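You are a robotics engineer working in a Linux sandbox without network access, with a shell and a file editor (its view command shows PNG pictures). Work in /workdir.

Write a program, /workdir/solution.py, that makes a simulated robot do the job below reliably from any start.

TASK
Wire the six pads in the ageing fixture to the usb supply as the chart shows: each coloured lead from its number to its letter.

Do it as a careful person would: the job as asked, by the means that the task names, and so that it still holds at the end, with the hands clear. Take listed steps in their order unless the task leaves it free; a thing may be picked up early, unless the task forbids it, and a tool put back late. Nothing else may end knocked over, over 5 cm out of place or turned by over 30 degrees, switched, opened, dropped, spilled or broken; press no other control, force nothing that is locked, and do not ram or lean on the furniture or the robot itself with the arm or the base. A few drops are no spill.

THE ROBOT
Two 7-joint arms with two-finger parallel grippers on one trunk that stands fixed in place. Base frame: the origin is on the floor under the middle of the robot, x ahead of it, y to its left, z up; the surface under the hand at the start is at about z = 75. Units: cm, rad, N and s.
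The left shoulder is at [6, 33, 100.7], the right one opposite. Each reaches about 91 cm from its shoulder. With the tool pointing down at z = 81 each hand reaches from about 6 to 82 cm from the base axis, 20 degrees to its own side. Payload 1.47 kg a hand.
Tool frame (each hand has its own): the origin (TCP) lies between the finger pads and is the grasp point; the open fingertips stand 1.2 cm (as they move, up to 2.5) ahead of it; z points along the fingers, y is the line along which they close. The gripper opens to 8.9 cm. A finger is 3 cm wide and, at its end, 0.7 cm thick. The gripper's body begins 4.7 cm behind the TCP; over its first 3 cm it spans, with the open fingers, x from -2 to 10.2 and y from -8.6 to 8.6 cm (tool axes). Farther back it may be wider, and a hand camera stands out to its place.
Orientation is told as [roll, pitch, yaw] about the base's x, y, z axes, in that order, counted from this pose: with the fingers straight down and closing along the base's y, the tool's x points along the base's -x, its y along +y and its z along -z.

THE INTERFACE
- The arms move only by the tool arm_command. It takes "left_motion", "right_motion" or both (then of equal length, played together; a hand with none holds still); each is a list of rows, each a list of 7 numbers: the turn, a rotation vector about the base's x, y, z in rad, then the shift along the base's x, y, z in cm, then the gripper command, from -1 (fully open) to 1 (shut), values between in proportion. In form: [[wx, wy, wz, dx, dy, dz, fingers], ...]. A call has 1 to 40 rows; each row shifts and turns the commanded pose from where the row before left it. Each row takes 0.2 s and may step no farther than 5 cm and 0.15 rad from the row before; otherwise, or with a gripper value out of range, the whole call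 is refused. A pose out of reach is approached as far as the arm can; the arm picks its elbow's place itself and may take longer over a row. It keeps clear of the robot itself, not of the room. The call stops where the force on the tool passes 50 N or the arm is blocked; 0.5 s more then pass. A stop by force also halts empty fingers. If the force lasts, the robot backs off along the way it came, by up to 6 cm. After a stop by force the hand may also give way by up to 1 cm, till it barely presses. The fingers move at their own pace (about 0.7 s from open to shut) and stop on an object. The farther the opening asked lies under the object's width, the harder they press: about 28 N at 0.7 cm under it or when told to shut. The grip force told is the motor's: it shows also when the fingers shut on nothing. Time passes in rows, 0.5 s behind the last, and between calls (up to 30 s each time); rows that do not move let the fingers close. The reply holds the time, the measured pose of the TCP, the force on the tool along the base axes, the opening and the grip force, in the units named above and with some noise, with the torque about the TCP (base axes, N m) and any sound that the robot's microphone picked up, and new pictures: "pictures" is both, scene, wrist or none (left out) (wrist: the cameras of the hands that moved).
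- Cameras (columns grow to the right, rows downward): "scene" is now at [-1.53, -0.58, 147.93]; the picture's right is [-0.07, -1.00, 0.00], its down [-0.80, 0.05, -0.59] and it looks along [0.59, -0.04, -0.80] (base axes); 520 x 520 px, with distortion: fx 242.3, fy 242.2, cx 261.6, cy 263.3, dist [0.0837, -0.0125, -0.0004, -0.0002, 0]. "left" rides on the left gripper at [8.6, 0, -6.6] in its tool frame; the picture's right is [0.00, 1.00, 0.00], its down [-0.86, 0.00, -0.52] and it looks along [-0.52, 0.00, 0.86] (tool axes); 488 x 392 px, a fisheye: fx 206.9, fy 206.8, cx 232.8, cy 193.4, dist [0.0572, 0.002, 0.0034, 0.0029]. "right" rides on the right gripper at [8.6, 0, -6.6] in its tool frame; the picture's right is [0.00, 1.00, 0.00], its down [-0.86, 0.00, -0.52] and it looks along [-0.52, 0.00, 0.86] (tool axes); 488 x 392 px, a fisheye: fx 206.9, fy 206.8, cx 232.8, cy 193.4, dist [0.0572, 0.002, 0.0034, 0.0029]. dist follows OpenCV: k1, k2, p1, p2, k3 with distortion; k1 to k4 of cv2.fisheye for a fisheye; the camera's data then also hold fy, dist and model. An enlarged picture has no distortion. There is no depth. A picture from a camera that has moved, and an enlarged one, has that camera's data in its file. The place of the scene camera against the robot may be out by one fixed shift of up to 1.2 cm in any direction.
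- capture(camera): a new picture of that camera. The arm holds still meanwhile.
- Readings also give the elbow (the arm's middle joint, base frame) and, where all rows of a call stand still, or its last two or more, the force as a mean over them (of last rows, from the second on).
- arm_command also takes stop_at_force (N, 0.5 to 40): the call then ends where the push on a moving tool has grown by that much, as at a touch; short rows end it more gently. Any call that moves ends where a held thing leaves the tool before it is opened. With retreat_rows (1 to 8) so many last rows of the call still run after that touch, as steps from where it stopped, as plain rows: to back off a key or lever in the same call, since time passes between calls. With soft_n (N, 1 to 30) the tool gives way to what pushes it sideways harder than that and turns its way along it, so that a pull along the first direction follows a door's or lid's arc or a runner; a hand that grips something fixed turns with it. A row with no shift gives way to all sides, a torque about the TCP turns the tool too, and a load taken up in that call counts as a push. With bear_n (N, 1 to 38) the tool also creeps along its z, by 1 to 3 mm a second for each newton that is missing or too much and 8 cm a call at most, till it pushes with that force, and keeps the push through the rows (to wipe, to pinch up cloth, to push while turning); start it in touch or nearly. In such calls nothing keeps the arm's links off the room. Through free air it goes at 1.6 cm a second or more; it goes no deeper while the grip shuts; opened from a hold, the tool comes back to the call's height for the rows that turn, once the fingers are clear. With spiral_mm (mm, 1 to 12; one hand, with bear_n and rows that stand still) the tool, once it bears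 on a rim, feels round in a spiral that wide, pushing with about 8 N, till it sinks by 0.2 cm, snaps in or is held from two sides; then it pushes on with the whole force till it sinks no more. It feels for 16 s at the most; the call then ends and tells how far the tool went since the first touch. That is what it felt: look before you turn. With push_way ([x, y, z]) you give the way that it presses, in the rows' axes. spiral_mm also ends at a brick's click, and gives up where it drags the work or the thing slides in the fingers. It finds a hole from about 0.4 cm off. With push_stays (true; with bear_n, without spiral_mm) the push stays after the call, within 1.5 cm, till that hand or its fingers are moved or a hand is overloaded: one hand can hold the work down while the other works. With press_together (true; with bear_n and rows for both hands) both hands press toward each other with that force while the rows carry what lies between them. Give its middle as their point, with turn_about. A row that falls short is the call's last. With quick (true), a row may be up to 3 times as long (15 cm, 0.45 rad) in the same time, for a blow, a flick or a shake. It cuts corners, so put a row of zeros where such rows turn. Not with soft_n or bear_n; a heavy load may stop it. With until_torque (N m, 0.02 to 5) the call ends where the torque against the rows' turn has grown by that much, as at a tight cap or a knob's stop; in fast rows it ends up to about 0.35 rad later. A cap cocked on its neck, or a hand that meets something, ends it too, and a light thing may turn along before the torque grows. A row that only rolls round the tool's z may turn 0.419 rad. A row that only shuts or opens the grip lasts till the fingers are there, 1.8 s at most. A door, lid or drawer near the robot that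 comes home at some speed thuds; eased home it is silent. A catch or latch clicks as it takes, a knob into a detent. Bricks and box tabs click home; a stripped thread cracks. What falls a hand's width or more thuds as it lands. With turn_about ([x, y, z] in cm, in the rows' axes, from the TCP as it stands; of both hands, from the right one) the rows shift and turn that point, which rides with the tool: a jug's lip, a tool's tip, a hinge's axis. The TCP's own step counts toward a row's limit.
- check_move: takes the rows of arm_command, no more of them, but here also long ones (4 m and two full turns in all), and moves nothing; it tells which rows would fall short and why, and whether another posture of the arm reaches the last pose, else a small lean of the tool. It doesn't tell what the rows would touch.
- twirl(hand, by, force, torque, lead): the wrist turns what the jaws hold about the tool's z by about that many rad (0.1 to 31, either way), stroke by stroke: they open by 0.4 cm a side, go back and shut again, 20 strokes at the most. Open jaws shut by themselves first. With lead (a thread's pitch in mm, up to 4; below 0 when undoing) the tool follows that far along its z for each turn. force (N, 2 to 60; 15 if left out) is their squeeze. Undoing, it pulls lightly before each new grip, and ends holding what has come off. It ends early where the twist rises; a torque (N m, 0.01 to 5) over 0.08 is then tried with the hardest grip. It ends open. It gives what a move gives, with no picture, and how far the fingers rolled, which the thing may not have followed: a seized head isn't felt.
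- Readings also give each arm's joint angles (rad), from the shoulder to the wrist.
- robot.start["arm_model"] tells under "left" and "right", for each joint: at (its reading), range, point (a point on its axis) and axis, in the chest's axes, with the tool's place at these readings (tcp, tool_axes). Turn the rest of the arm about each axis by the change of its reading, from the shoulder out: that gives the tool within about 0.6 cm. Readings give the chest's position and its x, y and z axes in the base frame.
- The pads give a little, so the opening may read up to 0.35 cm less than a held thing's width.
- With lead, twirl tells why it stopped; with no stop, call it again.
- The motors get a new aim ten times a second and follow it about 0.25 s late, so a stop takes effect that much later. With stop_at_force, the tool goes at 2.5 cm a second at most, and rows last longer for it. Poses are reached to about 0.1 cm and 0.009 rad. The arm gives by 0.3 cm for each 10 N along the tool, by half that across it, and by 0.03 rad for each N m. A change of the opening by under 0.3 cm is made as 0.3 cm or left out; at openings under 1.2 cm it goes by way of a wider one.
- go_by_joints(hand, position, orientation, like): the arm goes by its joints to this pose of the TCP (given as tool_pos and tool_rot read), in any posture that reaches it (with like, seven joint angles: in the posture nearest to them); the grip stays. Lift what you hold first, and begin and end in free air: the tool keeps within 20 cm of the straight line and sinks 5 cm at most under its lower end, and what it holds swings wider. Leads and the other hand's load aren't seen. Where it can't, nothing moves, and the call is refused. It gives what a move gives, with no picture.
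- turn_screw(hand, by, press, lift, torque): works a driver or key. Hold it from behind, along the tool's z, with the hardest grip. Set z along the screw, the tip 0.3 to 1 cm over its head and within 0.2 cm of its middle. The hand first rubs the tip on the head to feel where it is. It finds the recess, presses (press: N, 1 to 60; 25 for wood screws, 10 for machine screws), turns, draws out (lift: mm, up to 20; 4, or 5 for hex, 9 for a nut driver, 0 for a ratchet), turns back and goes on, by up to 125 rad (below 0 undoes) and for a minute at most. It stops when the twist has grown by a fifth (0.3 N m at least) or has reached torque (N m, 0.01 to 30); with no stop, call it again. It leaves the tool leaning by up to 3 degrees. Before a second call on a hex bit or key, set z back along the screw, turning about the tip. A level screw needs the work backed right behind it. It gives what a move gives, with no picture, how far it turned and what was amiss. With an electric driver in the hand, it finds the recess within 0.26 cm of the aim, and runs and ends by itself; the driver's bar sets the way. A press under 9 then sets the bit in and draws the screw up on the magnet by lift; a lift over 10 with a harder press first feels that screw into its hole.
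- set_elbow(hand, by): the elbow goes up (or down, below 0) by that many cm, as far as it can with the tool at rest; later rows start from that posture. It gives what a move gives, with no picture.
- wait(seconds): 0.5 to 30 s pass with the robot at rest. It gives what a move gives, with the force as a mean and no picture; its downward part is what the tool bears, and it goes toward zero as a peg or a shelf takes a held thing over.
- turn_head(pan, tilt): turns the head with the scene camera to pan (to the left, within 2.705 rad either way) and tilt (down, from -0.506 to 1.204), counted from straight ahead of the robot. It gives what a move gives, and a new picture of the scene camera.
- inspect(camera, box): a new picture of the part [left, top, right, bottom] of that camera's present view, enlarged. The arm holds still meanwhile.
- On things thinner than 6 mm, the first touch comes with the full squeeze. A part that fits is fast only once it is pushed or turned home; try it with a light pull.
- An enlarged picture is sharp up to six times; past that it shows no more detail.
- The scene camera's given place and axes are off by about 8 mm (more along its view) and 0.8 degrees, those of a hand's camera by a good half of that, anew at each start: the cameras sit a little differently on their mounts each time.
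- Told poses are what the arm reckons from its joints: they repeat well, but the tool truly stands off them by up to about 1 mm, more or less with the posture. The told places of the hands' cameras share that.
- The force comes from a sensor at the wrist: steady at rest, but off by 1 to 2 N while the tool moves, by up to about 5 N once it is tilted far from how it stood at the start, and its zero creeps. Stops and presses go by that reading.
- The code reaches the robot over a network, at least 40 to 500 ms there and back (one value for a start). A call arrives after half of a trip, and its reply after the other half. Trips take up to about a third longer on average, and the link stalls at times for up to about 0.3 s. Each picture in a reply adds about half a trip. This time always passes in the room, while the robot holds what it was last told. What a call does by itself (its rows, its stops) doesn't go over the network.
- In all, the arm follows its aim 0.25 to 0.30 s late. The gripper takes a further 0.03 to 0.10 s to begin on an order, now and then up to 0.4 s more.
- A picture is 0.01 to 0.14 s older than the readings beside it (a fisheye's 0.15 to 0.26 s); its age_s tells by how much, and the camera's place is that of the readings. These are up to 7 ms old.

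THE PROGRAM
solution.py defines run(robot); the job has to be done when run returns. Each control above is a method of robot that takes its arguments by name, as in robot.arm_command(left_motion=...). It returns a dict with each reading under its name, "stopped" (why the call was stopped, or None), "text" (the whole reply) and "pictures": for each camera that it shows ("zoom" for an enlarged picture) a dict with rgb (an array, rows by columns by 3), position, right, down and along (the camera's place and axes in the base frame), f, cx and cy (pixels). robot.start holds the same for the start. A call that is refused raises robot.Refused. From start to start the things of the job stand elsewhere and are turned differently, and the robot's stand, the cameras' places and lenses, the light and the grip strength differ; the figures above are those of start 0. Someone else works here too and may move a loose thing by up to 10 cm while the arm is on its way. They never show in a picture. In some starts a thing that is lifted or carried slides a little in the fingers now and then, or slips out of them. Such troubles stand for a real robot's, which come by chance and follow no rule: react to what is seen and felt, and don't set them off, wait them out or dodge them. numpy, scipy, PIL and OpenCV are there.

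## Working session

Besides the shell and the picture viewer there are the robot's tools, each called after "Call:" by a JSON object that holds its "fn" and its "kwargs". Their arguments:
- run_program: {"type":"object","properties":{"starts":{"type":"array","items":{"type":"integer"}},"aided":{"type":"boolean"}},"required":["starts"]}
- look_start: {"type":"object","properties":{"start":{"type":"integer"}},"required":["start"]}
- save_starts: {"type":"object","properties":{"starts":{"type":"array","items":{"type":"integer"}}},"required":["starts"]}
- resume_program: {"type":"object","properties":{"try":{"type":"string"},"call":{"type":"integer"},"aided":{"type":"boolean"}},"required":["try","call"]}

Start 0 reads:
time: 0.0
left_tool_pos: [36.05, 15.29, 108.52]
left_tool_rot: [0.0, 0.0, 0.0]
left_wrist_force: [0.0, 0.0, 0.0]
left_wrist_torque: [0.0, 0.0, 0.0]
left_gripper_width: 8.87
left_grip_force: 0.1
left_joint angles: [1.098, -0.492, -0.428, 2.119, -0.199, 1.478, -2.407]
left_elbow: [3.62, 42.6, 128.81]
right_tool_pos: [44.15, -13.76, 104.61]
right_tool_rot: [0.0, 0.0, 0.0]
right_wrist_force: [0.0, 0.0, 0.0]
right_wrist_torque: [0.0, 0.0, 0.0]
right_gripper_width: 8.87
right_grip_force: 0.0
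right_joint angles: [1.051, -0.208, -0.529, 2.002, -0.106, 1.321, -2.583]
right_elbow: [7.5, -35.71, 130.32]
chest position: [-0.0, 0.02, 100.7]
chest axes: [[1.0, 0.0, 0.0], [0.0, 1.0, 0.0], [0.0, 0.0, 1.0]]
head pan, tilt: [-0.066, 0.935]
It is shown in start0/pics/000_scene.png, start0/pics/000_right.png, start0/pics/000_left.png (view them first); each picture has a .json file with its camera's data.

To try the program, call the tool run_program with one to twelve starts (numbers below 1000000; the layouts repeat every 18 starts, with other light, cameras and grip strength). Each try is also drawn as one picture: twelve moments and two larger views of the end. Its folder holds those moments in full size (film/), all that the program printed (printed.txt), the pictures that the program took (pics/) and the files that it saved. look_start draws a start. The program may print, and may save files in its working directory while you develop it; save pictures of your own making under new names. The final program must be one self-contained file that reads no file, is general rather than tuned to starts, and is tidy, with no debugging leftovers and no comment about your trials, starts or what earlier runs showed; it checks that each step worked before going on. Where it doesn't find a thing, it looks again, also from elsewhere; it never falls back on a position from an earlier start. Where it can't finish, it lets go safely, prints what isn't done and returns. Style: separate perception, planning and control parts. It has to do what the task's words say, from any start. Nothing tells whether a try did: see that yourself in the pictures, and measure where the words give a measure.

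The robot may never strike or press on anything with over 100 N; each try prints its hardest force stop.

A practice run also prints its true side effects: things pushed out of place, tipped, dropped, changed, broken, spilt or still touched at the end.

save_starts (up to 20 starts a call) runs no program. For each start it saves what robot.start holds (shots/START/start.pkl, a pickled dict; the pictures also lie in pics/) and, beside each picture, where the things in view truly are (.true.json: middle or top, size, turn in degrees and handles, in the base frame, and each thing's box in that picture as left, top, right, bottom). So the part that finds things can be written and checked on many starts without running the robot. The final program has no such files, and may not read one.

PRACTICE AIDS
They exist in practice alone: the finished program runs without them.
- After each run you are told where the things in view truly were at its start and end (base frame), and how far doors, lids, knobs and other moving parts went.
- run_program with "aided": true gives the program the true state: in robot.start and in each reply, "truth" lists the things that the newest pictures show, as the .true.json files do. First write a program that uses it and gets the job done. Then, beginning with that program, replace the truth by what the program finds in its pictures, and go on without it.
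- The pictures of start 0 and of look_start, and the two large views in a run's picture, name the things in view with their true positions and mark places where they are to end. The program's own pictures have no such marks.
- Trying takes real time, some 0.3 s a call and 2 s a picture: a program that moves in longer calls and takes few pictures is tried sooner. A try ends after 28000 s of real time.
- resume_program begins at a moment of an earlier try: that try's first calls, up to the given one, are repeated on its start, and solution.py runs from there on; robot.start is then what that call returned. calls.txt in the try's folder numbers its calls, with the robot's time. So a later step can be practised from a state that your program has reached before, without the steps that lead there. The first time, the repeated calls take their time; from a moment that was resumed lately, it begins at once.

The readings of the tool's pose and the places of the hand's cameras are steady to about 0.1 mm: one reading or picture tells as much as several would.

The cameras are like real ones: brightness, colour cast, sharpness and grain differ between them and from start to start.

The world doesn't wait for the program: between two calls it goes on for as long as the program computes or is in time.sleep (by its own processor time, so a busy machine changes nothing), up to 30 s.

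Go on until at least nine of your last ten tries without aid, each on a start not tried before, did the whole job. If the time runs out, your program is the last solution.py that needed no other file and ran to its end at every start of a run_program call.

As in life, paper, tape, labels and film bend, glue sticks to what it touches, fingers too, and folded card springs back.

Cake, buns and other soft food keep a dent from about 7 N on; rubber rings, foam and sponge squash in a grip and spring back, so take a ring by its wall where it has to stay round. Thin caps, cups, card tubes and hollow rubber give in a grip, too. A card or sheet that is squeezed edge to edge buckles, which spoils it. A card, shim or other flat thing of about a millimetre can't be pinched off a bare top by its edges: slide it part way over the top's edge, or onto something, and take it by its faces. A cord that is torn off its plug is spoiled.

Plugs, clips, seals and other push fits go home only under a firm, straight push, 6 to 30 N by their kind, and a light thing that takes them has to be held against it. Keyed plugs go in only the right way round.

```bash
cd /workdir; ls -laR . | head -50; cat start0/pics/*.json; nproc; free -g; python3 -c "import cv2, scipy, numpy; print(cv2.__version__, scipy.__version__, numpy.__version__)"
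```

```text
.:
total 16
drwxr-xr-x  4 agent agent 4096 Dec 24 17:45 .
drwxr-xr-x 22 root  root  4096 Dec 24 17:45 ..
drwxr-xr-x  2 agent agent 4096 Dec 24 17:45 pics
drwxr-xr-x  3 agent agent 4096 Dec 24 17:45 start0

./pics:
total 8
drwxr-xr-x 2 agent agent 4096 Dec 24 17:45 .
drwxr-xr-x 4 agent agent 4096 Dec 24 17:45 ..

./start0:
total 12
drwxr-xr-x 3 agent agent 4096 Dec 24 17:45 .
drwxr-xr-x 4 agent agent 4096 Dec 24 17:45 ..
drwxr-xr-x 2 agent agent 4096 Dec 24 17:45 pics

./start0/pics:
total 980
drwxr-xr-x 2 agent agent   4096 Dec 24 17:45 .
drwxr-xr-x 3 agent agent   4096 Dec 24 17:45 ..
-rw-r--r-- 1 agent agent    268 Jan  1  1970 000_left.json
-rw-r--r-- 1 agent agent 295376 Jan  1  1970 000_left.png
-rw-r--r-- 1 agent agent    267 Jan  1  1970 000_right.json
-rw-r--r-- 1 agent agent 289829 Jan  1  1970 000_right.png
-rw-r--r-- 1 agent agent    277 Jan  1  1970 000_scene.json
-rw-r--r-- 1 agent agent 392157 Jan  1  1970 000_scene.png
{"position": [27.45, 15.26, 115.18], "right": [-0.0004, 1.0, -0.0002], "down": [0.8549, 0.0004, 0.5187], "along": [0.5187, 0.0001, -0.8549], "f": 206.9, "cx": 232.8, "cy": 193.4, "fy": 206.8, "dist": [0.0572, 0.002, 0.0034, 0.0029], "model": "fisheye", "age_s": 0.248}{"position": [35.41, -13.73, 111.23], "right": [-0.001, 1.0, 0.0006], "down": [0.8552, 0.0005, 0.5184], "along": [0.5184, 0.0011, -0.8552], "f": 206.9, "cx": 232.8, "cy": 193.4, "fy": 206.8, "dist": [0.0572, 0.002, 0.0034, 0.0029], "model": "fisheye", "age_s": 0.183}{"position": [-1.53, -0.58, 147.93], "right": [-0.0665, -0.9978, 0.0], "down": [-0.8028, 0.0535, -0.5939], "along": [0.5926, -0.0395, -0.8045], "f": 242.3, "cx": 261.6, "cy": 263.3, "fy": 242.2, "dist": [0.0837, -0.0125, -0.0004, -0.0002, 0], "model": "radial", "age_s": 0.104}2
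               total        used        free      shared  buff/cache   available
Mem:               3           0           3           0           0           3
Swap:              0           0           0
4.12.0 1.16.1 2.3.5
```

View /workdir/start0/pics/000_scene.png

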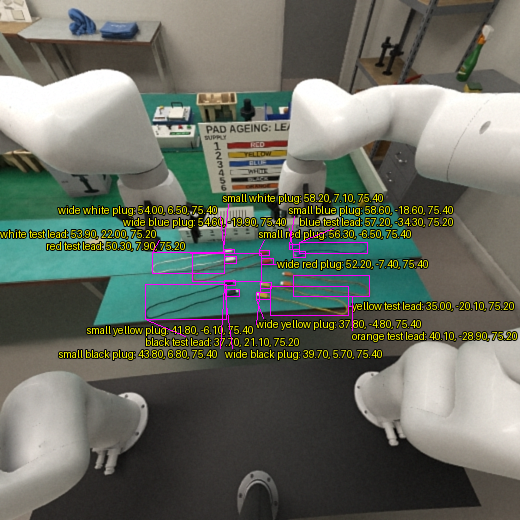

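View /workdir/start0/pics/000_right.png

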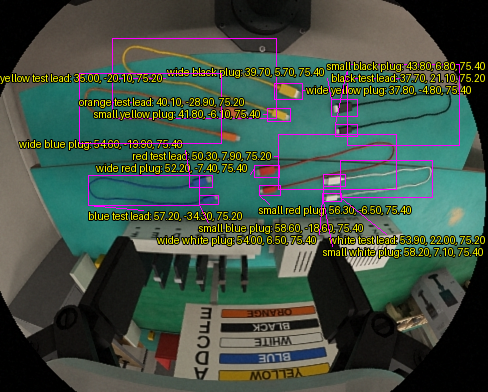

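View /workdir/start0/pics/000_left.png

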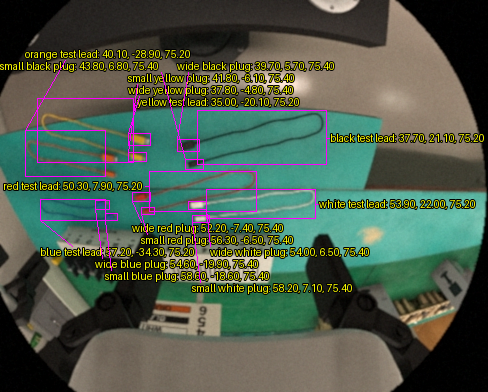

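Call:
{"fn": "save_starts", "kwargs": {"starts": [0,1,2,3,4,5,6,7,8,9,10,11,12,13,14,15,16,17]}}

```text
shots/0: start.pkl, pics/000_scene.true.json, pics/000_right.true.json, pics/000_left.true.json
shots/1: start.pkl, pics/000_scene.true.json, pics/000_right.true.json, pics/000_left.true.json
shots/2: start.pkl, pics/000_scene.true.json, pics/000_right.true.json, pics/000_left.true.json
shots/3: start.pkl, pics/000_scene.true.json, pics/000_right.true.json, pics/000_left.true.json
shots/4: start.pkl, pics/000_scene.true.json, pics/000_right.true.json, pics/000_left.true.json
shots/5: start.pkl, pics/000_scene.true.json, pics/000_right.true.json, pics/000_left.true.json
shots/6: start.pkl, pics/000_scene.true.json, pics/000_right.true.json, pics/000_left.true.json
shots/7: start.pkl, pics/000_scene.true.json, pics/000_right.true.json, pics/000_left.true.json
shots/8: start.pkl, pics/000_scene.true.json, pics/000_right.true.json, pics/000_left.true.json
shots/9: start.pkl, pics/000_scene.true.json, pics/000_right.true.json, pics/000_left.true.json
shots/10: start.pkl, pics/000_scene.true.json, pics/000_right.true.json, pics/000_left.true.json
shots/11: start.pkl, pics/000_scene.true.json, pics/000_right.true.json, pics/000_left.true.json
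shots/12: start.pkl, pics/000_scene.true.json, pics/000_right.true.json, pics/000_left.true.json
shots/13: start.pkl, pics/000_scene.true.json, pics/000_right.true.json, pics/000_left.true.json
shots/14: start.pkl, pics/000_scene.true.json, pics/000_right.true.json, pics/000_left.true.json
shots/15: start.pkl, pics/000_scene.true.json, pics/000_right.true.json, pics/000_left.true.json
shots/16: start.pkl, pics/000_scene.true.json, pics/000_right.true.json, pics/000_left.true.json
shots/17: start.pkl, pics/000_scene.true.json, pics/000_right.true.json, pics/000_left.true.json
```

```bash
cd /workdir; ls -R shots/0; cat shots/0/pics/000_scene.true.json; echo; python3 -c "
import pickle
s=pickle.load(open('shots/0/start.pkl','rb'))
for k,v in s.items():
    if k=='pictures':
        for c,p in v.items():
            print(c,{a:(b if a!='rgb' else b.shape) for a,b in p.items()})
    else: print(k,repr(v))
"
```

```text
shots/0:
pics
start.pkl

shots/0/pics:
000_left.json
000_left.png
000_left.true.json
000_right.json
000_right.png
000_right.true.json
000_scene.json
000_scene.png
000_scene.true.json
{"time_s": 0.0, "things": [{"name": "red test lead", "centre": [50.3, 7.9, 75.2], "corners": [[46.0, 19.0, 75.2], [51.7, -5.2, 75.4], [55.9, -4.7, 75.4], [48.6, 19.5, 75.2]], "top_z": 75.4, "box": [192, 253, 261, 281]}, {"name": "wide red plug", "centre": [52.2, -7.4, 75.4], "size": [1.6, 0.9, 4.6], "yaw": -168.0, "tilt": 90, "foot_top_z": [75.0, 75.9], "box": [261, 258, 273, 264]}, {"name": "small red plug", "centre": [56.3, -6.5, 75.4], "size": [1.3, 0.8, 4.0], "yaw": -168.0, "tilt": 90, "foot_top_z": [75.0, 75.8], "box": [259, 250, 269, 255]}, {"name": "yellow test lead", "centre": [35.0, -20.1, 75.2], "corners": [[29.8, -31.0, 75.1], [32.6, -31.5, 75.2], [41.2, -7.9, 75.4],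 [37.1, -6.9, 75.4]], "top_z": 75.4, "box": [270, 286, 348, 315]}, {"name": "wide yellow plug", "centre": [37.8, -4.8, 75.4], "size": [1.6, 0.9, 4.6], "yaw": -18.0, "tilt": 90, "foot_top_z": [75.0, 75.9], "box": [256, 292, 270, 299]}, {"name": "small yellow plug", "centre": [41.8, -6.1, 75.4], "size": [1.3, 0.8, 4.0], "yaw": -18.0, "tilt": 90, "foot_top_z": [75.0, 75.8], "box": [260, 282, 271, 288]}, {"name": "blue test lead", "centre": [57.2, -34.3, 75.2], "corners": [[54.9, -45.7, 75.2], [58.2, -45.6, 75.2], [59.2, -20.4, 75.4], [55.3, -22.0, 75.4]], "top_z": 75.4, "box": [299, 242, 367, 253]}, {"name": "wide blue plug", "centre": [54.6, -19.9, 75.4], "size": [1.6, 0.9, 4.6], "yaw": 18.0, "tilt": 90, "foot_top_z": [75.0, 75.9], "box": [293, 251, 305, 257]}, {"name": "small blue plug", "centre": [58.6, -18.6, 75.4], "size": [1.3, 0.8, 4.0], "yaw": 18.0, "tilt": 90, "foot_top_z": [75.0, 75.8], "box": [289, 244, 299, 249]}, {"name": "white test lead", "centre": [53.9, 22.0, 75.2], "corners": [[50.5, 33.7, 75.2], [53.7, 8.7, 75.4], [57.9, 9.0, 75.4], [53.5, 34.0, 75.2]], "top_z": 75.4, "box": [152, 252, 224, 273]}, {"name": "wide white plug", "centre": [54.0, 6.5, 75.4], "size": [1.6, 0.9, 4.6], "yaw": -172.0, "tilt": 90, "foot_top_z": [75.0, 75.9], "box": [224, 256, 236, 263]}, {"name": "small white plug", "centre": [58.2, 7.1, 75.4], "size": [1.3, 0.8, 4.0], "yaw": -172.0, "tilt": 90, "foot_top_z": [75.0, 75.8], "box": [223, 249, 234, 253]}, {"name": "black test lead", "centre": [37.7, 21.1, 75.2], "corners": [[32.9, 32.2, 75.2], [39.1, 7.8, 75.4], [43.3, 8.6, 75.4], [35.9, 32.9, 75.2]], "top_z": 75.4, "box": [145, 284, 226, 319]}, {"name": "wide black plug", "centre": [39.7, 5.7, 75.4], "size": [1.6, 0.9, 4.6], "yaw": -165.0, "tilt": 90, "foot_top_z": [75.0, 75.9], "box":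 [225, 289, 239, 296]}, {"name": "small black plug", "centre": [43.8, 6.8, 75.4], "size": [1.3, 0.8, 4.0], "yaw": -165.0, "tilt": 90, "foot_top_z": [75.0, 75.8], "box": [224, 280, 235, 285]}, {"name": "orange test lead", "centre": [40.1, -28.9, 75.2], "corners": [[35.5, -39.8, 75.2], [38.5, -40.5, 75.2], [45.3, -16.3, 75.4], [41.2, -15.7, 75.4]], "top_z": 75.4, "box": [293, 275, 369, 296]}]}
stopped None
text 'time: 0.0\nleft_tool_pos: [36.05, 15.29, 108.52]\nleft_tool_rot: [0.0, 0.0, 0.0]\nleft_wrist_force: [0.0, 0.0, 0.0]\nleft_wrist_torque: [0.0, 0.0, 0.0]\nleft_gripper_width: 8.87\nleft_grip_force: 0.1\nleft_joint angles: [1.098, -0.492, -0.428, 2.119, -0.199, 1.478, -2.407]\nleft_elbow: [3.62, 42.6, 128.81]\nright_tool_pos: [44.15, -13.76, 104.61]\nright_tool_rot: [0.0, 0.0, 0.0]\nright_wrist_force: [0.0, 0.0, 0.0]\nright_wrist_torque: [0.0, 0.0, 0.0]\nright_gripper_width: 8.87\nright_grip_force: 0.0\nright_joint angles: [1.051, -0.208, -0.529, 2.002, -0.106, 1.321, -2.583]\nright_elbow: [7.5, -35.71, 130.32]\nchest position: [-0.0, 0.02, 100.7]\nchest axes: [[1.0, 0.0, 0.0], [0.0, 1.0, 0.0], [0.0, 0.0, 1.0]]\nhead pan, tilt: [-0.066, 0.935]'
time 0.0
left_tool_pos [36.05, 15.29, 108.52]
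left_tool_rot [0.0, 0.0, 0.0]
left_wrist_force [0.0, 0.0, 0.0]
left_wrist_torque [0.0, 0.0, 0.0]
left_gripper_width 8.87
left_grip_force 0.1
left_joint angles [1.098, -0.492, -0.428, 2.119, -0.199, 1.478, -2.407]
left_elbow [3.62, 42.6, 128.81]
right_tool_pos [44.15, -13.76, 104.61]
right_tool_rot [0.0, 0.0, 0.0]
right_wrist_force [0.0, 0.0, 0.0]
right_wrist_torque [0.0, 0.0, 0.0]
right_gripper_width 8.87
right_grip_force 0.0
right_joint angles [1.051, -0.208, -0.529, 2.002, -0.106, 1.321, -2.583]
right_elbow [7.5, -35.71, 130.32]
chest position [-0.0, 0.02, 100.7]
chest axes [[1.0, 0.0, 0.0], [0.0, 1.0, 0.0], [0.0, 0.0, 1.0]]
head pan, tilt [-0.066, 0.935]
scene {'position': array([ -1.53,  -0.58, 147.93]), 'right': array([-0.0665, -0.9978,  0.    ]), 'down': array([-0.8028,  0.0535, -0.5939]), 'along': array([ 0.5926, -0.0395, -0.8045]), 'f': 242.3, 'cx': 261.6, 'cy': 263.3, 'fy': 242.2, 'dist': array([ 0.0837, -0.0125, -0.0004, -0.0002,  0.    ]), 'model': 'radial', 'age_s': 0.104, 'rgb': (520, 520, 3)}
right {'position': array([ 35.41, -13.73, 111.23]), 'right': array([-1.e-03,  1.e+00,  6.e-04]), 'down': array([8.552e-01, 5.000e-04, 5.184e-01]), 'along': array([ 0.5184,  0.0011, -0.8552]), 'f': 206.9, 'cx': 232.8, 'cy': 193.4, 'fy': 206.8, 'dist': array([0.0572, 0.002 , 0.0034, 0.0029]), 'model': 'fisheye', 'age_s': 0.183, 'rgb': (392, 488, 3)}
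left {'position': array([ 27.45,  15.26, 115.18]), 'right': array([-4.e-04,  1.e+00, -2.e-04]), 'down': array([8.549e-01, 4.000e-04, 5.187e-01]), 'along': array([ 5.187e-01,  1.000e-04, -8.549e-01]), 'f': 206.9, 'cx': 232.8, 'cy': 193.4, 'fy': 206.8, 'dist': array([0.0572, 0.002 , 0.0034, 0.0029]), 'model': 'fisheye', 'age_s': 0.248, 'rgb': (392, 488, 3)}
arm_model {'left': {'at': [1.09851, -0.49201, -0.42795, 2.11848, -0.19844, 1.47882, -2.40716], 'range': [[-3.05433, 3.05433], [-2.02458, 2.05949], [-3.05433, 3.05433], [-0.05236, 3.15905], [-3.05433, 3.05433], [-1.65806, 3.10669], [-3.05433, 3.05433]], 'point': [[6.0, 33.0, 0.0], [6.0, 33.0, 0.0], [-0.3, 45.33, 25.83], [3.56, 42.57, 28.08], [30.41, 20.37, 32.49], [30.41, 20.37, 32.49], [36.05, 15.28, 22.79]], 'axis': [[0.0, 0.0, -1.0], [0.8905, 0.455, 0.0], [0.2149, -0.4207, -0.8814], [0.6437, 0.7397, -0.1961], [-0.7389, 0.6675, 0.092], [0.6703, 0.7421, 0.0002], [0.0, -0.0002, 1.0]], 'slides': [False, False, False, False, False, False, False], 'tcp': [36.05, 15.28, 7.81], 'tool_axes': [[-1.0, 0.0001, 0.0], [0.0001, 1.0, 0.0002], [0.0, 0.0002, -1.0]]}, 'right': {'at': [1.05086, -0.20769, -0.52814, 2.00207, -0.10681, 1.32052, -2.58344], 'range': [[-3.05433, 3.05433], [-2.02458, 2.05949], [-3.05433, 3.05433], [-0.05236, 3.15905], [-3.05433, 3.05433], [-1.65806, 3.10669], [-3.05433, 3.05433]], 'point': [[6.0, -33.0, 0.0], [6.0, -33.0, 0.0], [3.0, -38.24, 28.67], [7.5, -35.71, 29.61], [37.7, -17.81, 28.6], [37.7, -17.81, 28.6], [44.14, -13.78, 18.9]], 'axis': [[0.0, 0.0, 1.0], [-0.8678, 0.4969, 0.0], [-0.1024, -0.1789, 0.9785], [-0.5045, 0.8571, 0.1039], [0.8216, 0.5136, -0.2474], [-0.5299, 0.8481, 0.0007], [-0.0001, 0.0007, -1.0]], 'slides': [False, False, False, False, False, False, False], 'tcp': [44.14, -13.76, 3.92], 'tool_axes':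 [[-1.0, -0.0003, 0.0001], [-0.0003, 1.0, 0.0007], [-0.0001, 0.0007, -1.0]]}}
```

```bash
cd /workdir; mkdir -p view; python3 -c "
import pickle, numpy as np, cv2
ims=[]
for i in range(18):
    s=pickle.load(open(f'shots/{i}/start.pkl','rb'))
    ims.append(s['pictures']['scene']['rgb'])
    print(i, ims[-1].shape, s['left_tool_pos'], s['right_tool_pos'])
for k in range(3):
    g=np.vstack([np.hstack(ims[k*6+j*3:k*6+j*3+3]) for j in range(2)])
    cv2.imwrite(f'view/sc{k}.png', g[:,:,::-1])
"
```

```text
0 (520, 520, 3) [36.05, 15.29, 108.52] [44.15, -13.76, 104.61]
1 (520, 520, 3) [37.81, 10.2, 111.58] [34.12, -19.21, 112.55]
2 (520, 520, 3) [37.27, 11.89, 111.95] [42.82, -17.59, 101.64]
3 (520, 520, 3) [41.04, 21.27, 107.76] [44.19, -13.81, 104.16]
4 (520, 520, 3) [34.9, 17.86, 111.4] [40.86, -21.69, 102.88]
5 (520, 520, 3) [42.67, 17.95, 101.78] [37.36, -11.9, 111.39]
6 (520, 520, 3) [50.45, 39.53, 103.33] [53.72, -5.49, 103.97]
7 (520, 520, 3) [40.35, 22.8, 106.33] [37.47, -11.38, 106.48]
8 (520, 520, 3) [36.02, 28.98, 111.21] [44.89, -11.27, 102.4]
9 (520, 520, 3) [46.24, 17.54, 107.49] [42.87, -17.43, 107.76]
10 (520, 520, 3) [41.19, 20.93, 102.48] [37.26, -12.11, 108.96]
11 (520, 520, 3) [45.31, 28.25, 103.69] [44.5, -12.77, 104.55]
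12 (520, 520, 3) [38.08, 26.21, 105.69] [38.21, -8.47, 107.96]
13 (520, 520, 3) [38.63, 6.24, 111.04] [40.86, -21.76, 109.64]
14 (520, 520, 3) [35.89, 15.75, 111.19] [41.93, -19.53, 101.69]
15 (520, 520, 3) [41.48, 20.5, 104.17] [36.76, -13.56, 111.47]
16 (520, 520, 3) [43.41, 16.07, 104.87] [39.95, -23.33, 107.61]
17 (520, 520, 3) [49.19, 37.18, 106.04] [38.74, -6.05, 111.18]
```

View /workdir/view/sc0.png

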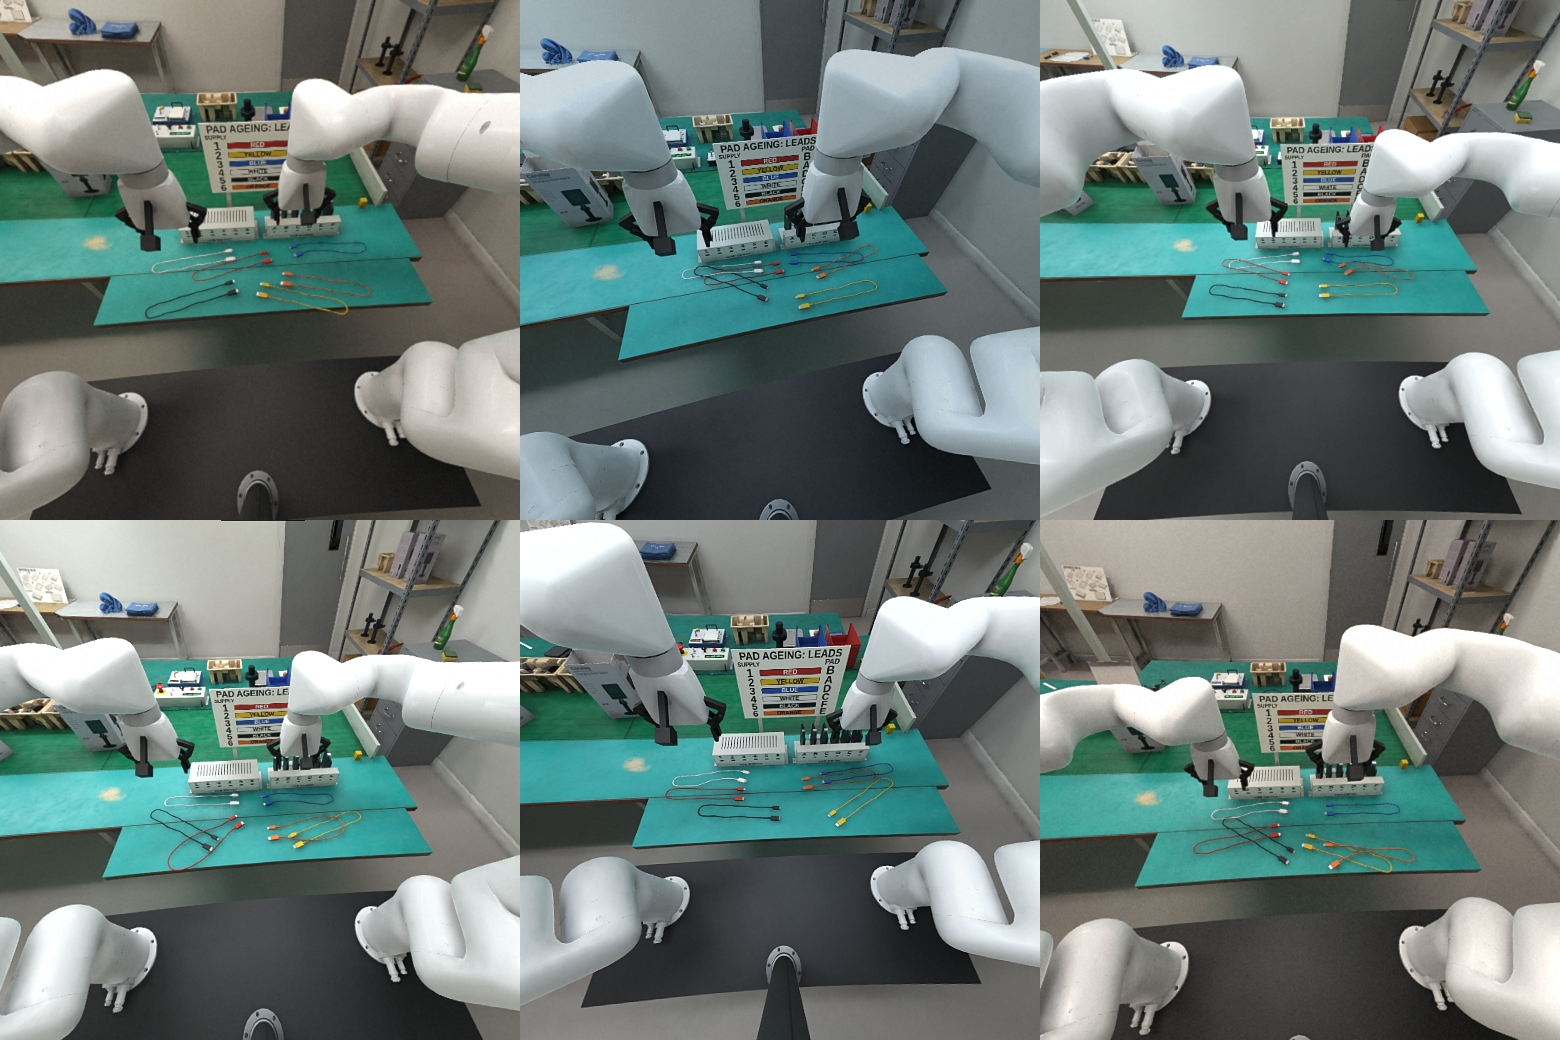

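View /workdir/view/sc1.png

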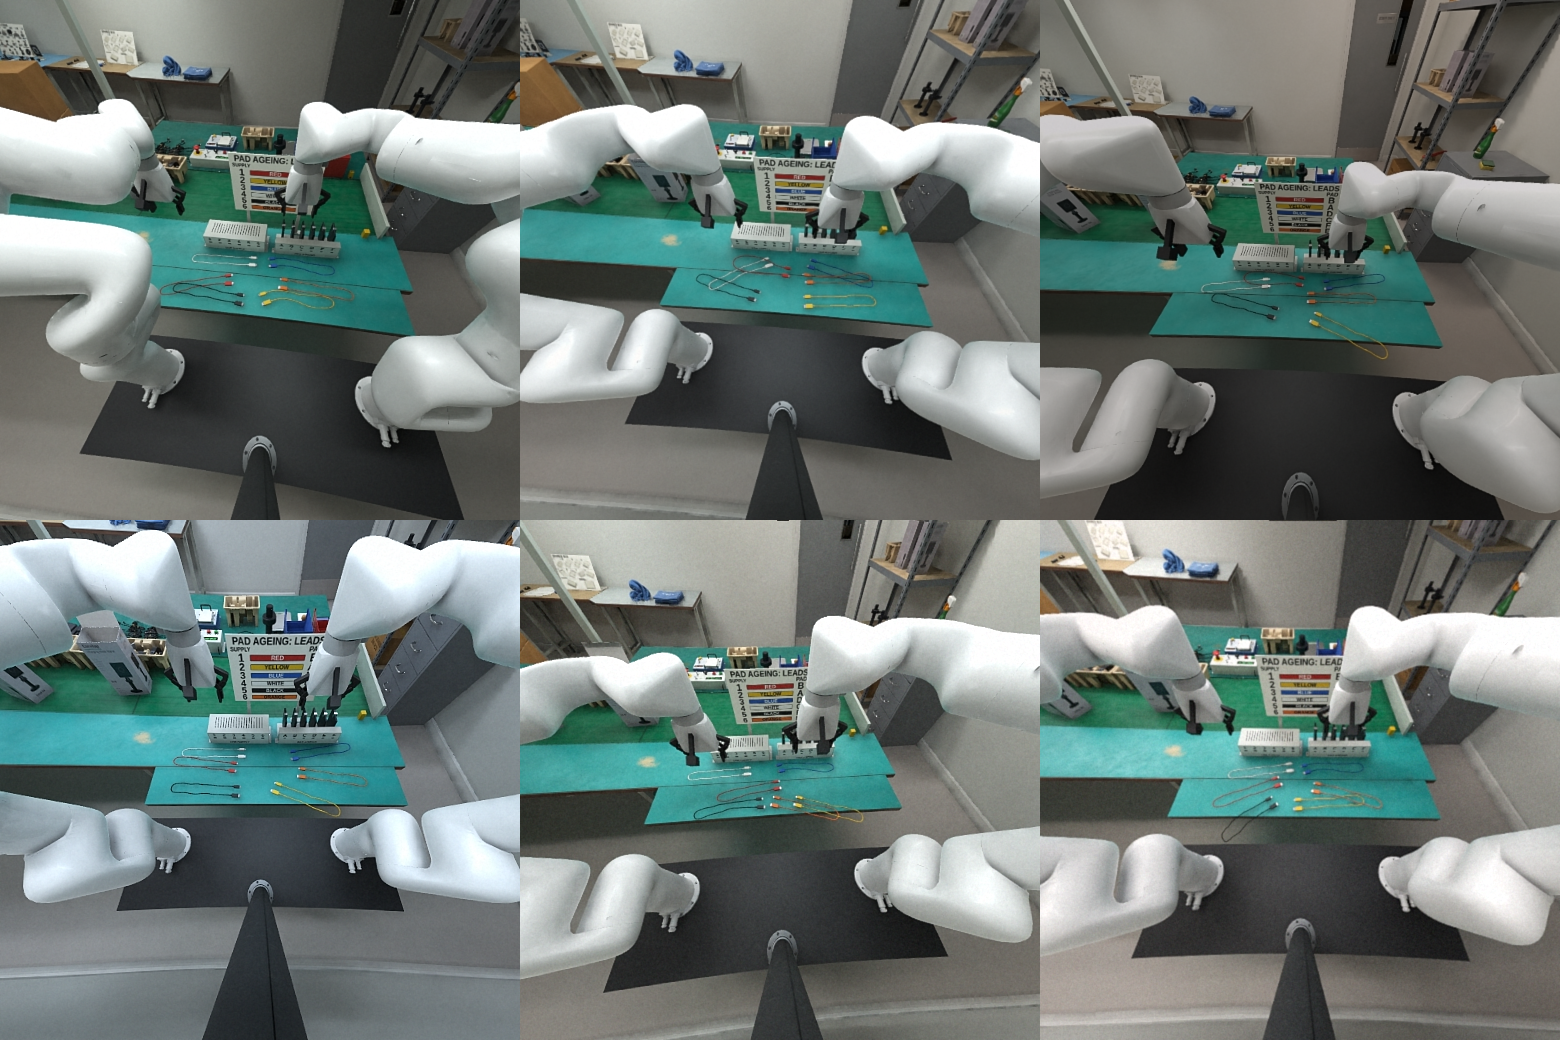

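View /workdir/view/sc2.png

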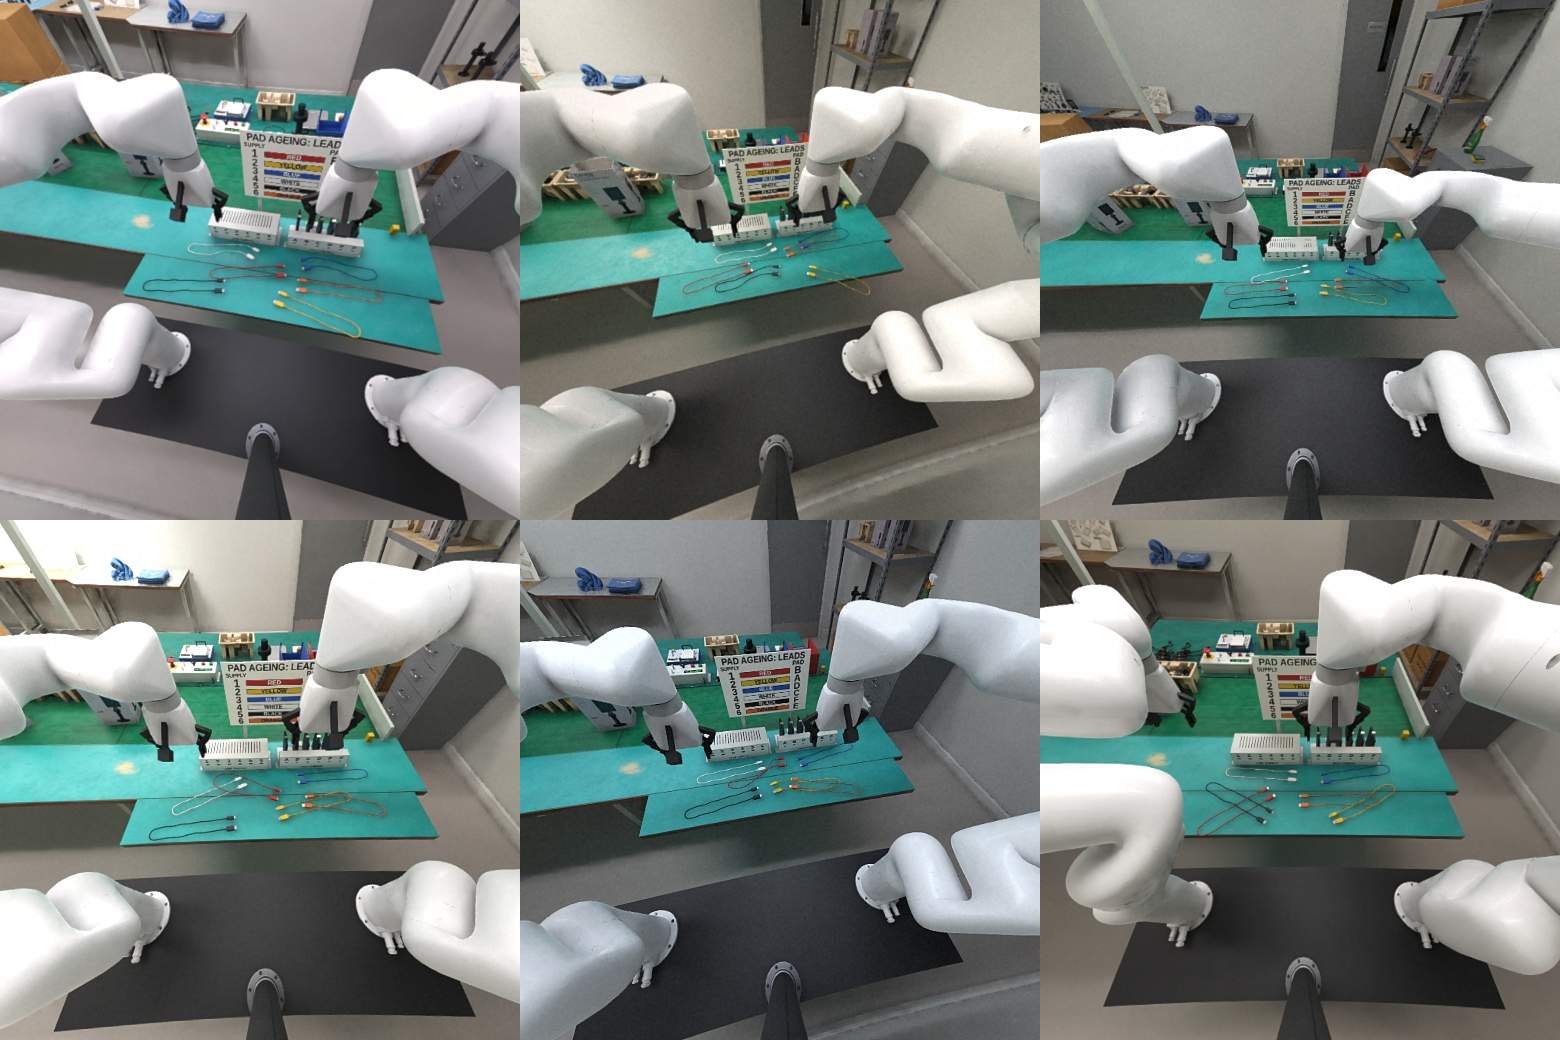

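```bash
cd /workdir; python3 -c "
import json
for i in range(18):
    th={}
    for c in ['scene','left','right']:
        d=json.load(open(f'shots/{i}/pics/000_{c}.true.json'))
        for t in d['things']: th[t['name']]=t
        if set(d)-{'time_s','things'}: print(set(d))
    print('---',i)
    for n,t in th.items():
        if 'lead' in n: continue
        if 'plug' in n:
            print('  %-20s'%n,t['centre'],t['yaw'],t['tilt'],t['foot_top_z'], {k:v for k,v in t.items() if k not in('name','centre','yaw','tilt','foot_top_z','size','box')} or '') if i<4 else None
        else: print('  ',t)
"
```

```text
--- 0
  wide red plug        [52.2, -7.4, 75.4] -168.0 90 [75.0, 75.9] 
  small red plug       [56.3, -6.5, 75.4] -168.0 90 [75.0, 75.8] 
  wide yellow plug     [37.8, -4.8, 75.4] -18.0 90 [75.0, 75.9] 
  small yellow plug    [41.8, -6.1, 75.4] -18.0 90 [75.0, 75.8] 
  wide blue plug       [54.6, -19.9, 75.4] 18.0 90 [75.0, 75.9] 
  small blue plug      [58.6, -18.6, 75.4] 18.0 90 [75.0, 75.8] 
  wide white plug      [54.0, 6.5, 75.4] -172.0 90 [75.0, 75.9] 
  small white plug     [58.2, 7.1, 75.4] -172.0 90 [75.0, 75.8] 
  wide black plug      [39.7, 5.7, 75.4] -165.0 90 [75.0, 75.9] 
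  small black plug     [43.8, 6.8, 75.4] -165.0 90 [75.0, 75.8] 
--- 1
  wide red plug        [52.6, -13.7, 75.4] -179.0 90 [75.0, 75.9] 
  small red plug       [56.9, -13.2, 75.4] 179.0 90 [75.0, 75.8] 
  wide yellow plug     [36.4, -19.2, 75.4] 3.0 90 [75.0, 75.9] 
  small yellow plug    [40.6, -18.9, 75.4] 3.0 90 [75.0, 75.8] 
  wide blue plug       [55.9, -20.3, 75.4] -11.0 90 [75.0, 75.9] 
  small blue plug      [60.2, -21.3, 75.4] -11.0 90 [75.0, 75.8] 
  wide white plug      [54.7, -5.8, 75.4] 171.0 90 [75.0, 75.9] 
  small white plug     [58.9, -6.3, 75.4] 175.0 90 [75.0, 75.8] 
  wide black plug      [42.7, -5.3, 75.4] 144.0 90 [75.0, 75.9] 
  small black plug     [47.4, -6.8, 75.5] 140.0 88 [75.0, 75.9] 
--- 2
  wide red plug        [45.5, 7.9, 75.4] 160.0 90 [75.0, 75.9] 
  small red plug       [49.6, 7.1, 75.4] 160.0 90 [75.0, 75.8] 
  wide yellow plug     [39.0, -8.5, 75.4] 2.0 90 [75.0, 75.9] 
  small yellow plug    [43.2, -8.4, 75.4] 2.0 90 [75.0, 75.8] 
  wide blue plug       [56.2, -10.6, 75.4] -23.0 90 [75.0, 75.9] 
  small blue plug      [60.1, -12.2, 75.4] -23.0 90 [75.0, 75.8] 
  wide white plug      [55.7, 3.1, 75.4] 178.0 90 [75.0, 75.9] 
  small white plug     [59.9, 2.9, 75.4] -173.0 90 [75.0, 75.8] 
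  wide black plug      [35.6, 8.9, 75.4] 168.0 90 [75.0, 75.9] 
  small black plug     [39.7, 8.1, 75.4] 168.0 90 [75.0, 75.8] 
--- 3
  wide red plug        [41.4, 5.3, 75.4] -146.0 90 [75.0, 75.9] 
  small red plug       [44.9, 7.7, 75.4] -146.0 90 [75.0, 75.8] 
  wide yellow plug     [32.1, -16.0, 75.4] 20.0 90 [75.0, 75.9] 
  small yellow plug    [36.1, -14.6, 75.4] 20.0 90 [75.0, 75.8] 
  wide blue plug       [50.8, -6.9, 75.4] 13.0 90 [75.0, 75.9] 
  small blue plug      [54.9, -5.9, 75.4] 13.0 90 [75.0, 75.8] 
  wide white plug      [51.9, 7.3, 75.4] 177.0 90 [75.0, 75.9] 
  small white plug     [56.1, 7.0, 75.4] 177.0 90 [75.0, 75.8] 
  wide black plug      [33.9, 16.4, 75.4] 147.0 90 [75.0, 75.9] 
  small black plug     [37.4, 14.1, 75.4] 147.0 90 [75.0, 75.8] 
--- 4
--- 5
--- 6
--- 7
--- 8
--- 9
--- 10
--- 11
--- 12
--- 13
--- 14
--- 15
--- 16
--- 17
```

```bash
cd /workdir; cat > solution.py <<'EOF'
import numpy as np, pickle
def run(robot):
    s=robot.start
    print(s.get('truth'))
    def lin(hand, d, n):
        return [[0,0,0,d[0]/n,d[1]/n,d[2]/n,-1] for _ in range(n)]
    L=np.array(s['left_tool_pos']);R=np.array(s['right_tool_pos'])
    r=robot.arm_command(left_motion=lin('l',np.array([35,42,105])-L,12), right_motion=lin('r',np.array([35,-42,105])-R,12), pictures='both')
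    print(r['text'])
    print(r.get('truth'))
    for box in ([170,190,270,260],[250,190,350,260],[190,110,320,200],[130,230,260,330],[250,230,380,330]):
        z=robot.inspect(camera='scene',box=box)
        print(z['text'], {k:(v if k!='rgb' else v.shape) for k,v in z['pictures']['zoom'].items()})
EOF
```

```text
(no output)
```

Call:
{"fn": "run_program", "kwargs": {"starts": [0], "aided": true}}

```text
start 0: the program ran to its end; ended at 8 s after 6 calls; force stops 0; side effects: none; picture: runs/002_start0/film.png
truly, at the start (base frame, cm): red test lead middle [50.3, 7.9, 75.2]; wide red plug middle [52.2, -7.4, 75.4], turned -168.0 degrees; small red plug middle [56.3, -6.5, 75.4], turned -168.0 degrees; yellow test lead middle [35.0, -20.1, 75.2]; wide yellow plug middle [37.8, -4.8, 75.4], turned -18.0 degrees; small yellow plug middle [41.8, -6.1, 75.4], turned -18.0 degrees; blue test lead middle [57.2, -34.3, 75.2]; wide blue plug middle [54.6, -19.9, 75.4], turned 18.0 degrees; small blue plug middle [58.6, -18.6, 75.4], turned 18.0 degrees; white test lead middle [53.9, 22.0, 75.2]; wide white plug middle [54.0, 6.5, 75.4], turned -172.0 degrees; small white plug middle [58.2, 7.1, 75.4], turned -172.0 degrees; black test lead middle [37.7, 21.1, 75.2]; wide black plug middle [39.7, 5.7, 75.4], turned -165.0 degrees; small black plug middle [43.8, 6.8, 75.4], turned -165.0 degrees; orange test lead middle [40.1, -28.9, 75.2]
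truly, at the end (base frame, cm): red test lead middle [50.3, 7.9, 75.2]; wide red plug middle [52.2, -7.4, 75.4], turned -168.0 degrees; small red plug middle [56.3, -6.5, 75.4], turned -168.0 degrees; yellow test lead middle [35.0, -20.1, 75.2]; wide yellow plug middle [37.8, -4.8, 75.4], turned -18.0 degrees; small yellow plug middle [41.8, -6.1, 75.4], turned -18.0 degrees; blue test lead middle [57.2, -34.3, 75.2]; wide blue plug middle [54.6, -19.9, 75.4], turned 18.0 degrees; small blue plug middle [58.6, -18.6, 75.4], turned 18.0 degrees; white test lead middle [53.9, 22.0, 75.2]; wide white plug middle [54.0, 6.5, 75.4], turned -172.0 degrees; small white plug middle [58.2, 7.1, 75.4], turned -172.0 degrees; black test lead middle [37.7, 21.1, 75.2]; wide black plug middle [39.7, 5.7, 75.4], turned -165.0 degrees; small black plug middle [43.8, 6.8, 75.4], turned -165.0 degrees; orange test lead middle [40.1, -28.9, 75.2]
': [[50.5, 33.7, 75.2], [53.7, 8.7, 75.4], [57.9, 9.0, 75.4], [53.5, 34.0, 75.2]], 'top_z': 75.4}, {'name': 'wide white plug', 'centre': [54.0, 6.5, 75.4], 'size': [1.6, 0.9, 4.6], 'yaw': -172.0, 'tilt': 90, 'foot_top_z': [75.0, 75.9]}, {'name': 'small white plug', 'centre': [58.2, 7.1, 75.4], 'size': [1.3, 0.8, 4.0], 'yaw': -172.0, 'tilt': 90, 'foot_top_z': [75.0, 75.8]}, {'name': 'black test lead', 'centre': [37.7, 21.1, 75.2], 'corners': [[32.9, 32.2, 75.2], [39.1, 7.8, 75.4], [43.3, 8.6, 75.4], [35.9, 32.9, 75.2]], 'top_z': 75.4}, {'name': 'wide black plug', 'centre': [39.7, 5.7, 75.4], 'size': [1.6, 0.9, 4.6], 'yaw': -165.0, 'tilt': 90, 'foot_top_z': [75.0, 75.9]}, {'name': 'small black plug', 'centre': [43.8, 6.8, 75.4], 'size': [1.3, 0.8, 4.0], 'yaw': -165.0, 'tilt': 90, 'foot_top_z': [75.0, 75.8]}, {'name': 'orange test lead', 'centre':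 [40.1, -28.9, 75.2], 'corners': [[35.5, -39.8, 75.2], [38.5, -40.5, 75.2], [45.3, -16.3, 75.4], [41.2, -15.7, 75.4]], 'top_z': 75.4}]
5.25 times; it has an f, cx and cy of its own {'position': array([ -1.53,  -0.58, 147.93]), 'right': array([-0.0665, -0.9978,  0.    ]), 'down': array([-0.8028,  0.0535, -0.5939]), 'along': array([ 0.5926, -0.0395, -0.8045]), 'f': 1273.1, 'cx': 475.8, 'cy': 459.6, 'age_s': 0.12, 'rgb': (520, 520, 3)}
5.25 times; it has an f, cx and cy of its own {'position': array([ -1.53,  -0.58, 147.93]), 'right': array([-0.0665, -0.9978,  0.    ]), 'down': array([-0.8028,  0.0535, -0.5939]), 'along': array([ 0.5926, -0.0395, -0.8045]), 'f': 1272.2, 'cx': 60.7, 'cy': 459.5, 'age_s': 0.116, 'rgb': (520, 520, 3)}
4.04 times; it has an f, cx and cy of its own {'position': array([ -1.53,  -0.58, 147.93]), 'right': array([-0.0665, -0.9978,  0.    ]), 'down': array([-0.8028,  0.0535, -0.5939]), 'along': array([ 0.5926, -0.0395, -0.8045]), 'f': 980.0, 'cx': 285.9, 'cy': 687.3, 'age_s': 0.099, 'rgb': (520, 520, 3)}
4.09 times; it has an f, cx and cy of its own {'position': array([ -1.53,  -0.58, 147.93]), 'right': array([-0.0665, -0.9978,  0.    ]), 'down': array([-0.8028,  0.0535, -0.5939]), 'along': array([ 0.5926, -0.0395, -0.8045]), 'f': 991.7, 'cx': 526.4, 'cy': 192.2, 'age_s': 0.116, 'rgb': (520, 520, 3)}
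4.07 times; it has an f, cx and cy of its own {'position': array([ -1.53,  -0.58, 147.93]), 'right': array([-0.0665, -0.9978,  0.    ]), 'down': array([-0.8028,  0.0535, -0.5939]), 'along': array([ 0.5926, -0.0395, -0.8045]), 'f': 985.8, 'cx': 47.0, 'cy': 192.6, 'age_s': 0.119, 'rgb': (520, 520, 3)}
```

```bash
cd /workdir; ls -R runs/; cat runs/002_start0/calls.txt; head -c 3000 runs/002_start0/printed.txt
```

```text
runs/:
002_start0

runs/002_start0:
calls.txt
film
film.png
pics
printed.txt
solution.py

runs/002_start0/film:
00_0s.png
01_0s.png
02_0s.png
03_3s.png
04_3s.png
05_3s.png
06_3s.png
07_3s.png
08_3s.png
09_8s.png
10_8s.png
11_8s.png

runs/002_start0/pics:
000_left.json
000_left.png
000_right.json
000_right.png
000_scene.json
000_scene.png
001_left.json
001_left.png
001_right.json
001_right.png
001_scene.json
001_scene.png
002_zoom.json
002_zoom.png
003_zoom.json
003_zoom.png
004_zoom.json
004_zoom.png
005_zoom.json
005_zoom.png
006_zoom.json
006_zoom.png
1 3.2 s arm_command
2 4.3 s inspect
3 5.1 s inspect
4 5.8 s inspect
5 6.6 s inspect
6 7.3 s inspect
[{'name': 'red test lead', 'centre': [50.3, 7.9, 75.2], 'corners': [[46.0, 19.0, 75.2], [51.7, -5.2, 75.4], [55.9, -4.7, 75.4], [48.6, 19.5, 75.2]], 'top_z': 75.4}, {'name': 'wide red plug', 'centre': [52.2, -7.4, 75.4], 'size': [1.6, 0.9, 4.6], 'yaw': -168.0, 'tilt': 90, 'foot_top_z': [75.0, 75.9]}, {'name': 'small red plug', 'centre': [56.3, -6.5, 75.4], 'size': [1.3, 0.8, 4.0], 'yaw': -168.0, 'tilt': 90, 'foot_top_z': [75.0, 75.8]}, {'name': 'yellow test lead', 'centre': [35.0, -20.1, 75.2], 'corners': [[29.8, -31.0, 75.1], [32.6, -31.5, 75.2], [41.2, -7.9, 75.4], [37.1, -6.9, 75.4]], 'top_z': 75.4}, {'name': 'wide yellow plug', 'centre': [37.8, -4.8, 75.4], 'size': [1.6, 0.9, 4.6], 'yaw': -18.0, 'tilt':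 90, 'foot_top_z': [75.0, 75.9]}, {'name': 'small yellow plug', 'centre': [41.8, -6.1, 75.4], 'size': [1.3, 0.8, 4.0], 'yaw': -18.0, 'tilt': 90, 'foot_top_z': [75.0, 75.8]}, {'name': 'blue test lead', 'centre': [57.2, -34.3, 75.2], 'corners': [[54.9, -45.7, 75.2], [58.2, -45.6, 75.2], [59.2, -20.4, 75.4], [55.3, -22.0, 75.4]], 'top_z': 75.4}, {'name': 'wide blue plug', 'centre': [54.6, -19.9, 75.4], 'size': [1.6, 0.9, 4.6], 'yaw': 18.0, 'tilt': 90, 'foot_top_z': [75.0, 75.9]}, {'name': 'small blue plug', 'centre': [58.6, -18.6, 75.4], 'size': [1.3, 0.8, 4.0], 'yaw': 18.0, 'tilt': 90, 'foot_top_z': [75.0, 75.8]}, {'name': 'white test lead', 'centre': [53.9, 22.0, 75.2], 'corners': [[50.5, 33.7, 75.2], [53.7, 8.7, 75.4], [57.9, 9.0, 75.4], [53.5, 34.0, 75.2]], 'top_z': 75.4}, {'name': 'wide white plug', 'centre': [54.0, 6.5, 75.4], 'size': [1.6, 0.9, 4.6], 'yaw': -172.0, 'tilt': 90, 'foot_top_z': [75.0, 75.9]}, {'name': 'small white plug', 'centre': [58.2, 7.1, 75.4], 'size': [1.3, 0.8, 4.0], 'yaw': -172.0, 'tilt': 90, 'foot_top_z': [75.0, 75.8]}, {'name': 'black test lead', 'centre': [37.7, 21.1, 75.2], 'corners': [[32.9, 32.2, 75.2], [39.1, 7.8, 75.4], [43.3, 8.6, 75.4], [35.9, 32.9, 75.2]], 'top_z': 75.4}, {'name': 'wide black plug', 'centre': [39.7, 5.7, 75.4], 'size': [1.6, 0.9, 4.6], 'yaw': -165.0, 'tilt': 90, 'foot_top_z': [75.0, 75.9]}, {'name': 'small black plug', 'centre': [43.8, 6.8, 75.4], 'size': [1.3, 0.8, 4.0], 'yaw': -165.0, 'tilt': 90, 'foot_top_z': [75.0, 75.8]}, {'name': 'orange test lead', 'centre': [40.1, -28.9, 75.2], 'corners': [[35.5, -39.8, 75.2], [38.5, -40.5, 75.2], [45.3, -16.3, 75.4], [41.2, -15.7, 75.4]], 'top_z': 75.4}]
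time: 3.2
left_tool_pos: [34.91, 42.13, 105.03]
left_tool_rot: [-0.002, 0.0, 0.0]
left_wrist_force: [0.0, -0.1, -0.1]
left_wrist_torque: [0.04, 0.01, 0.0]
left_gripper_width: 8.87
left_grip_force: 0.0
left_joint angles: [0.822, -0.93, -0.719, 2.3, -0.555, 1.621, -2.834]
left_elbow: [-5.81, 50.81, 121.42]
right_tool_pos: [35.0, -41.97, 105.02]
right_tool_rot: [0.002, -0.002, 0.0]
right_wrist_force: [0.2, 0.0, 0.0]
right_wrist_torque: [0.01, 0.03, -0.01]
right_gripper_width: 8.87
right_grip_force: 0.1
right_joint angles: [0.742, -0.876, -0.686, 2.307, -0.506, 1.578, -2.887]
right_elbow: [-6.39, -48.89,
```

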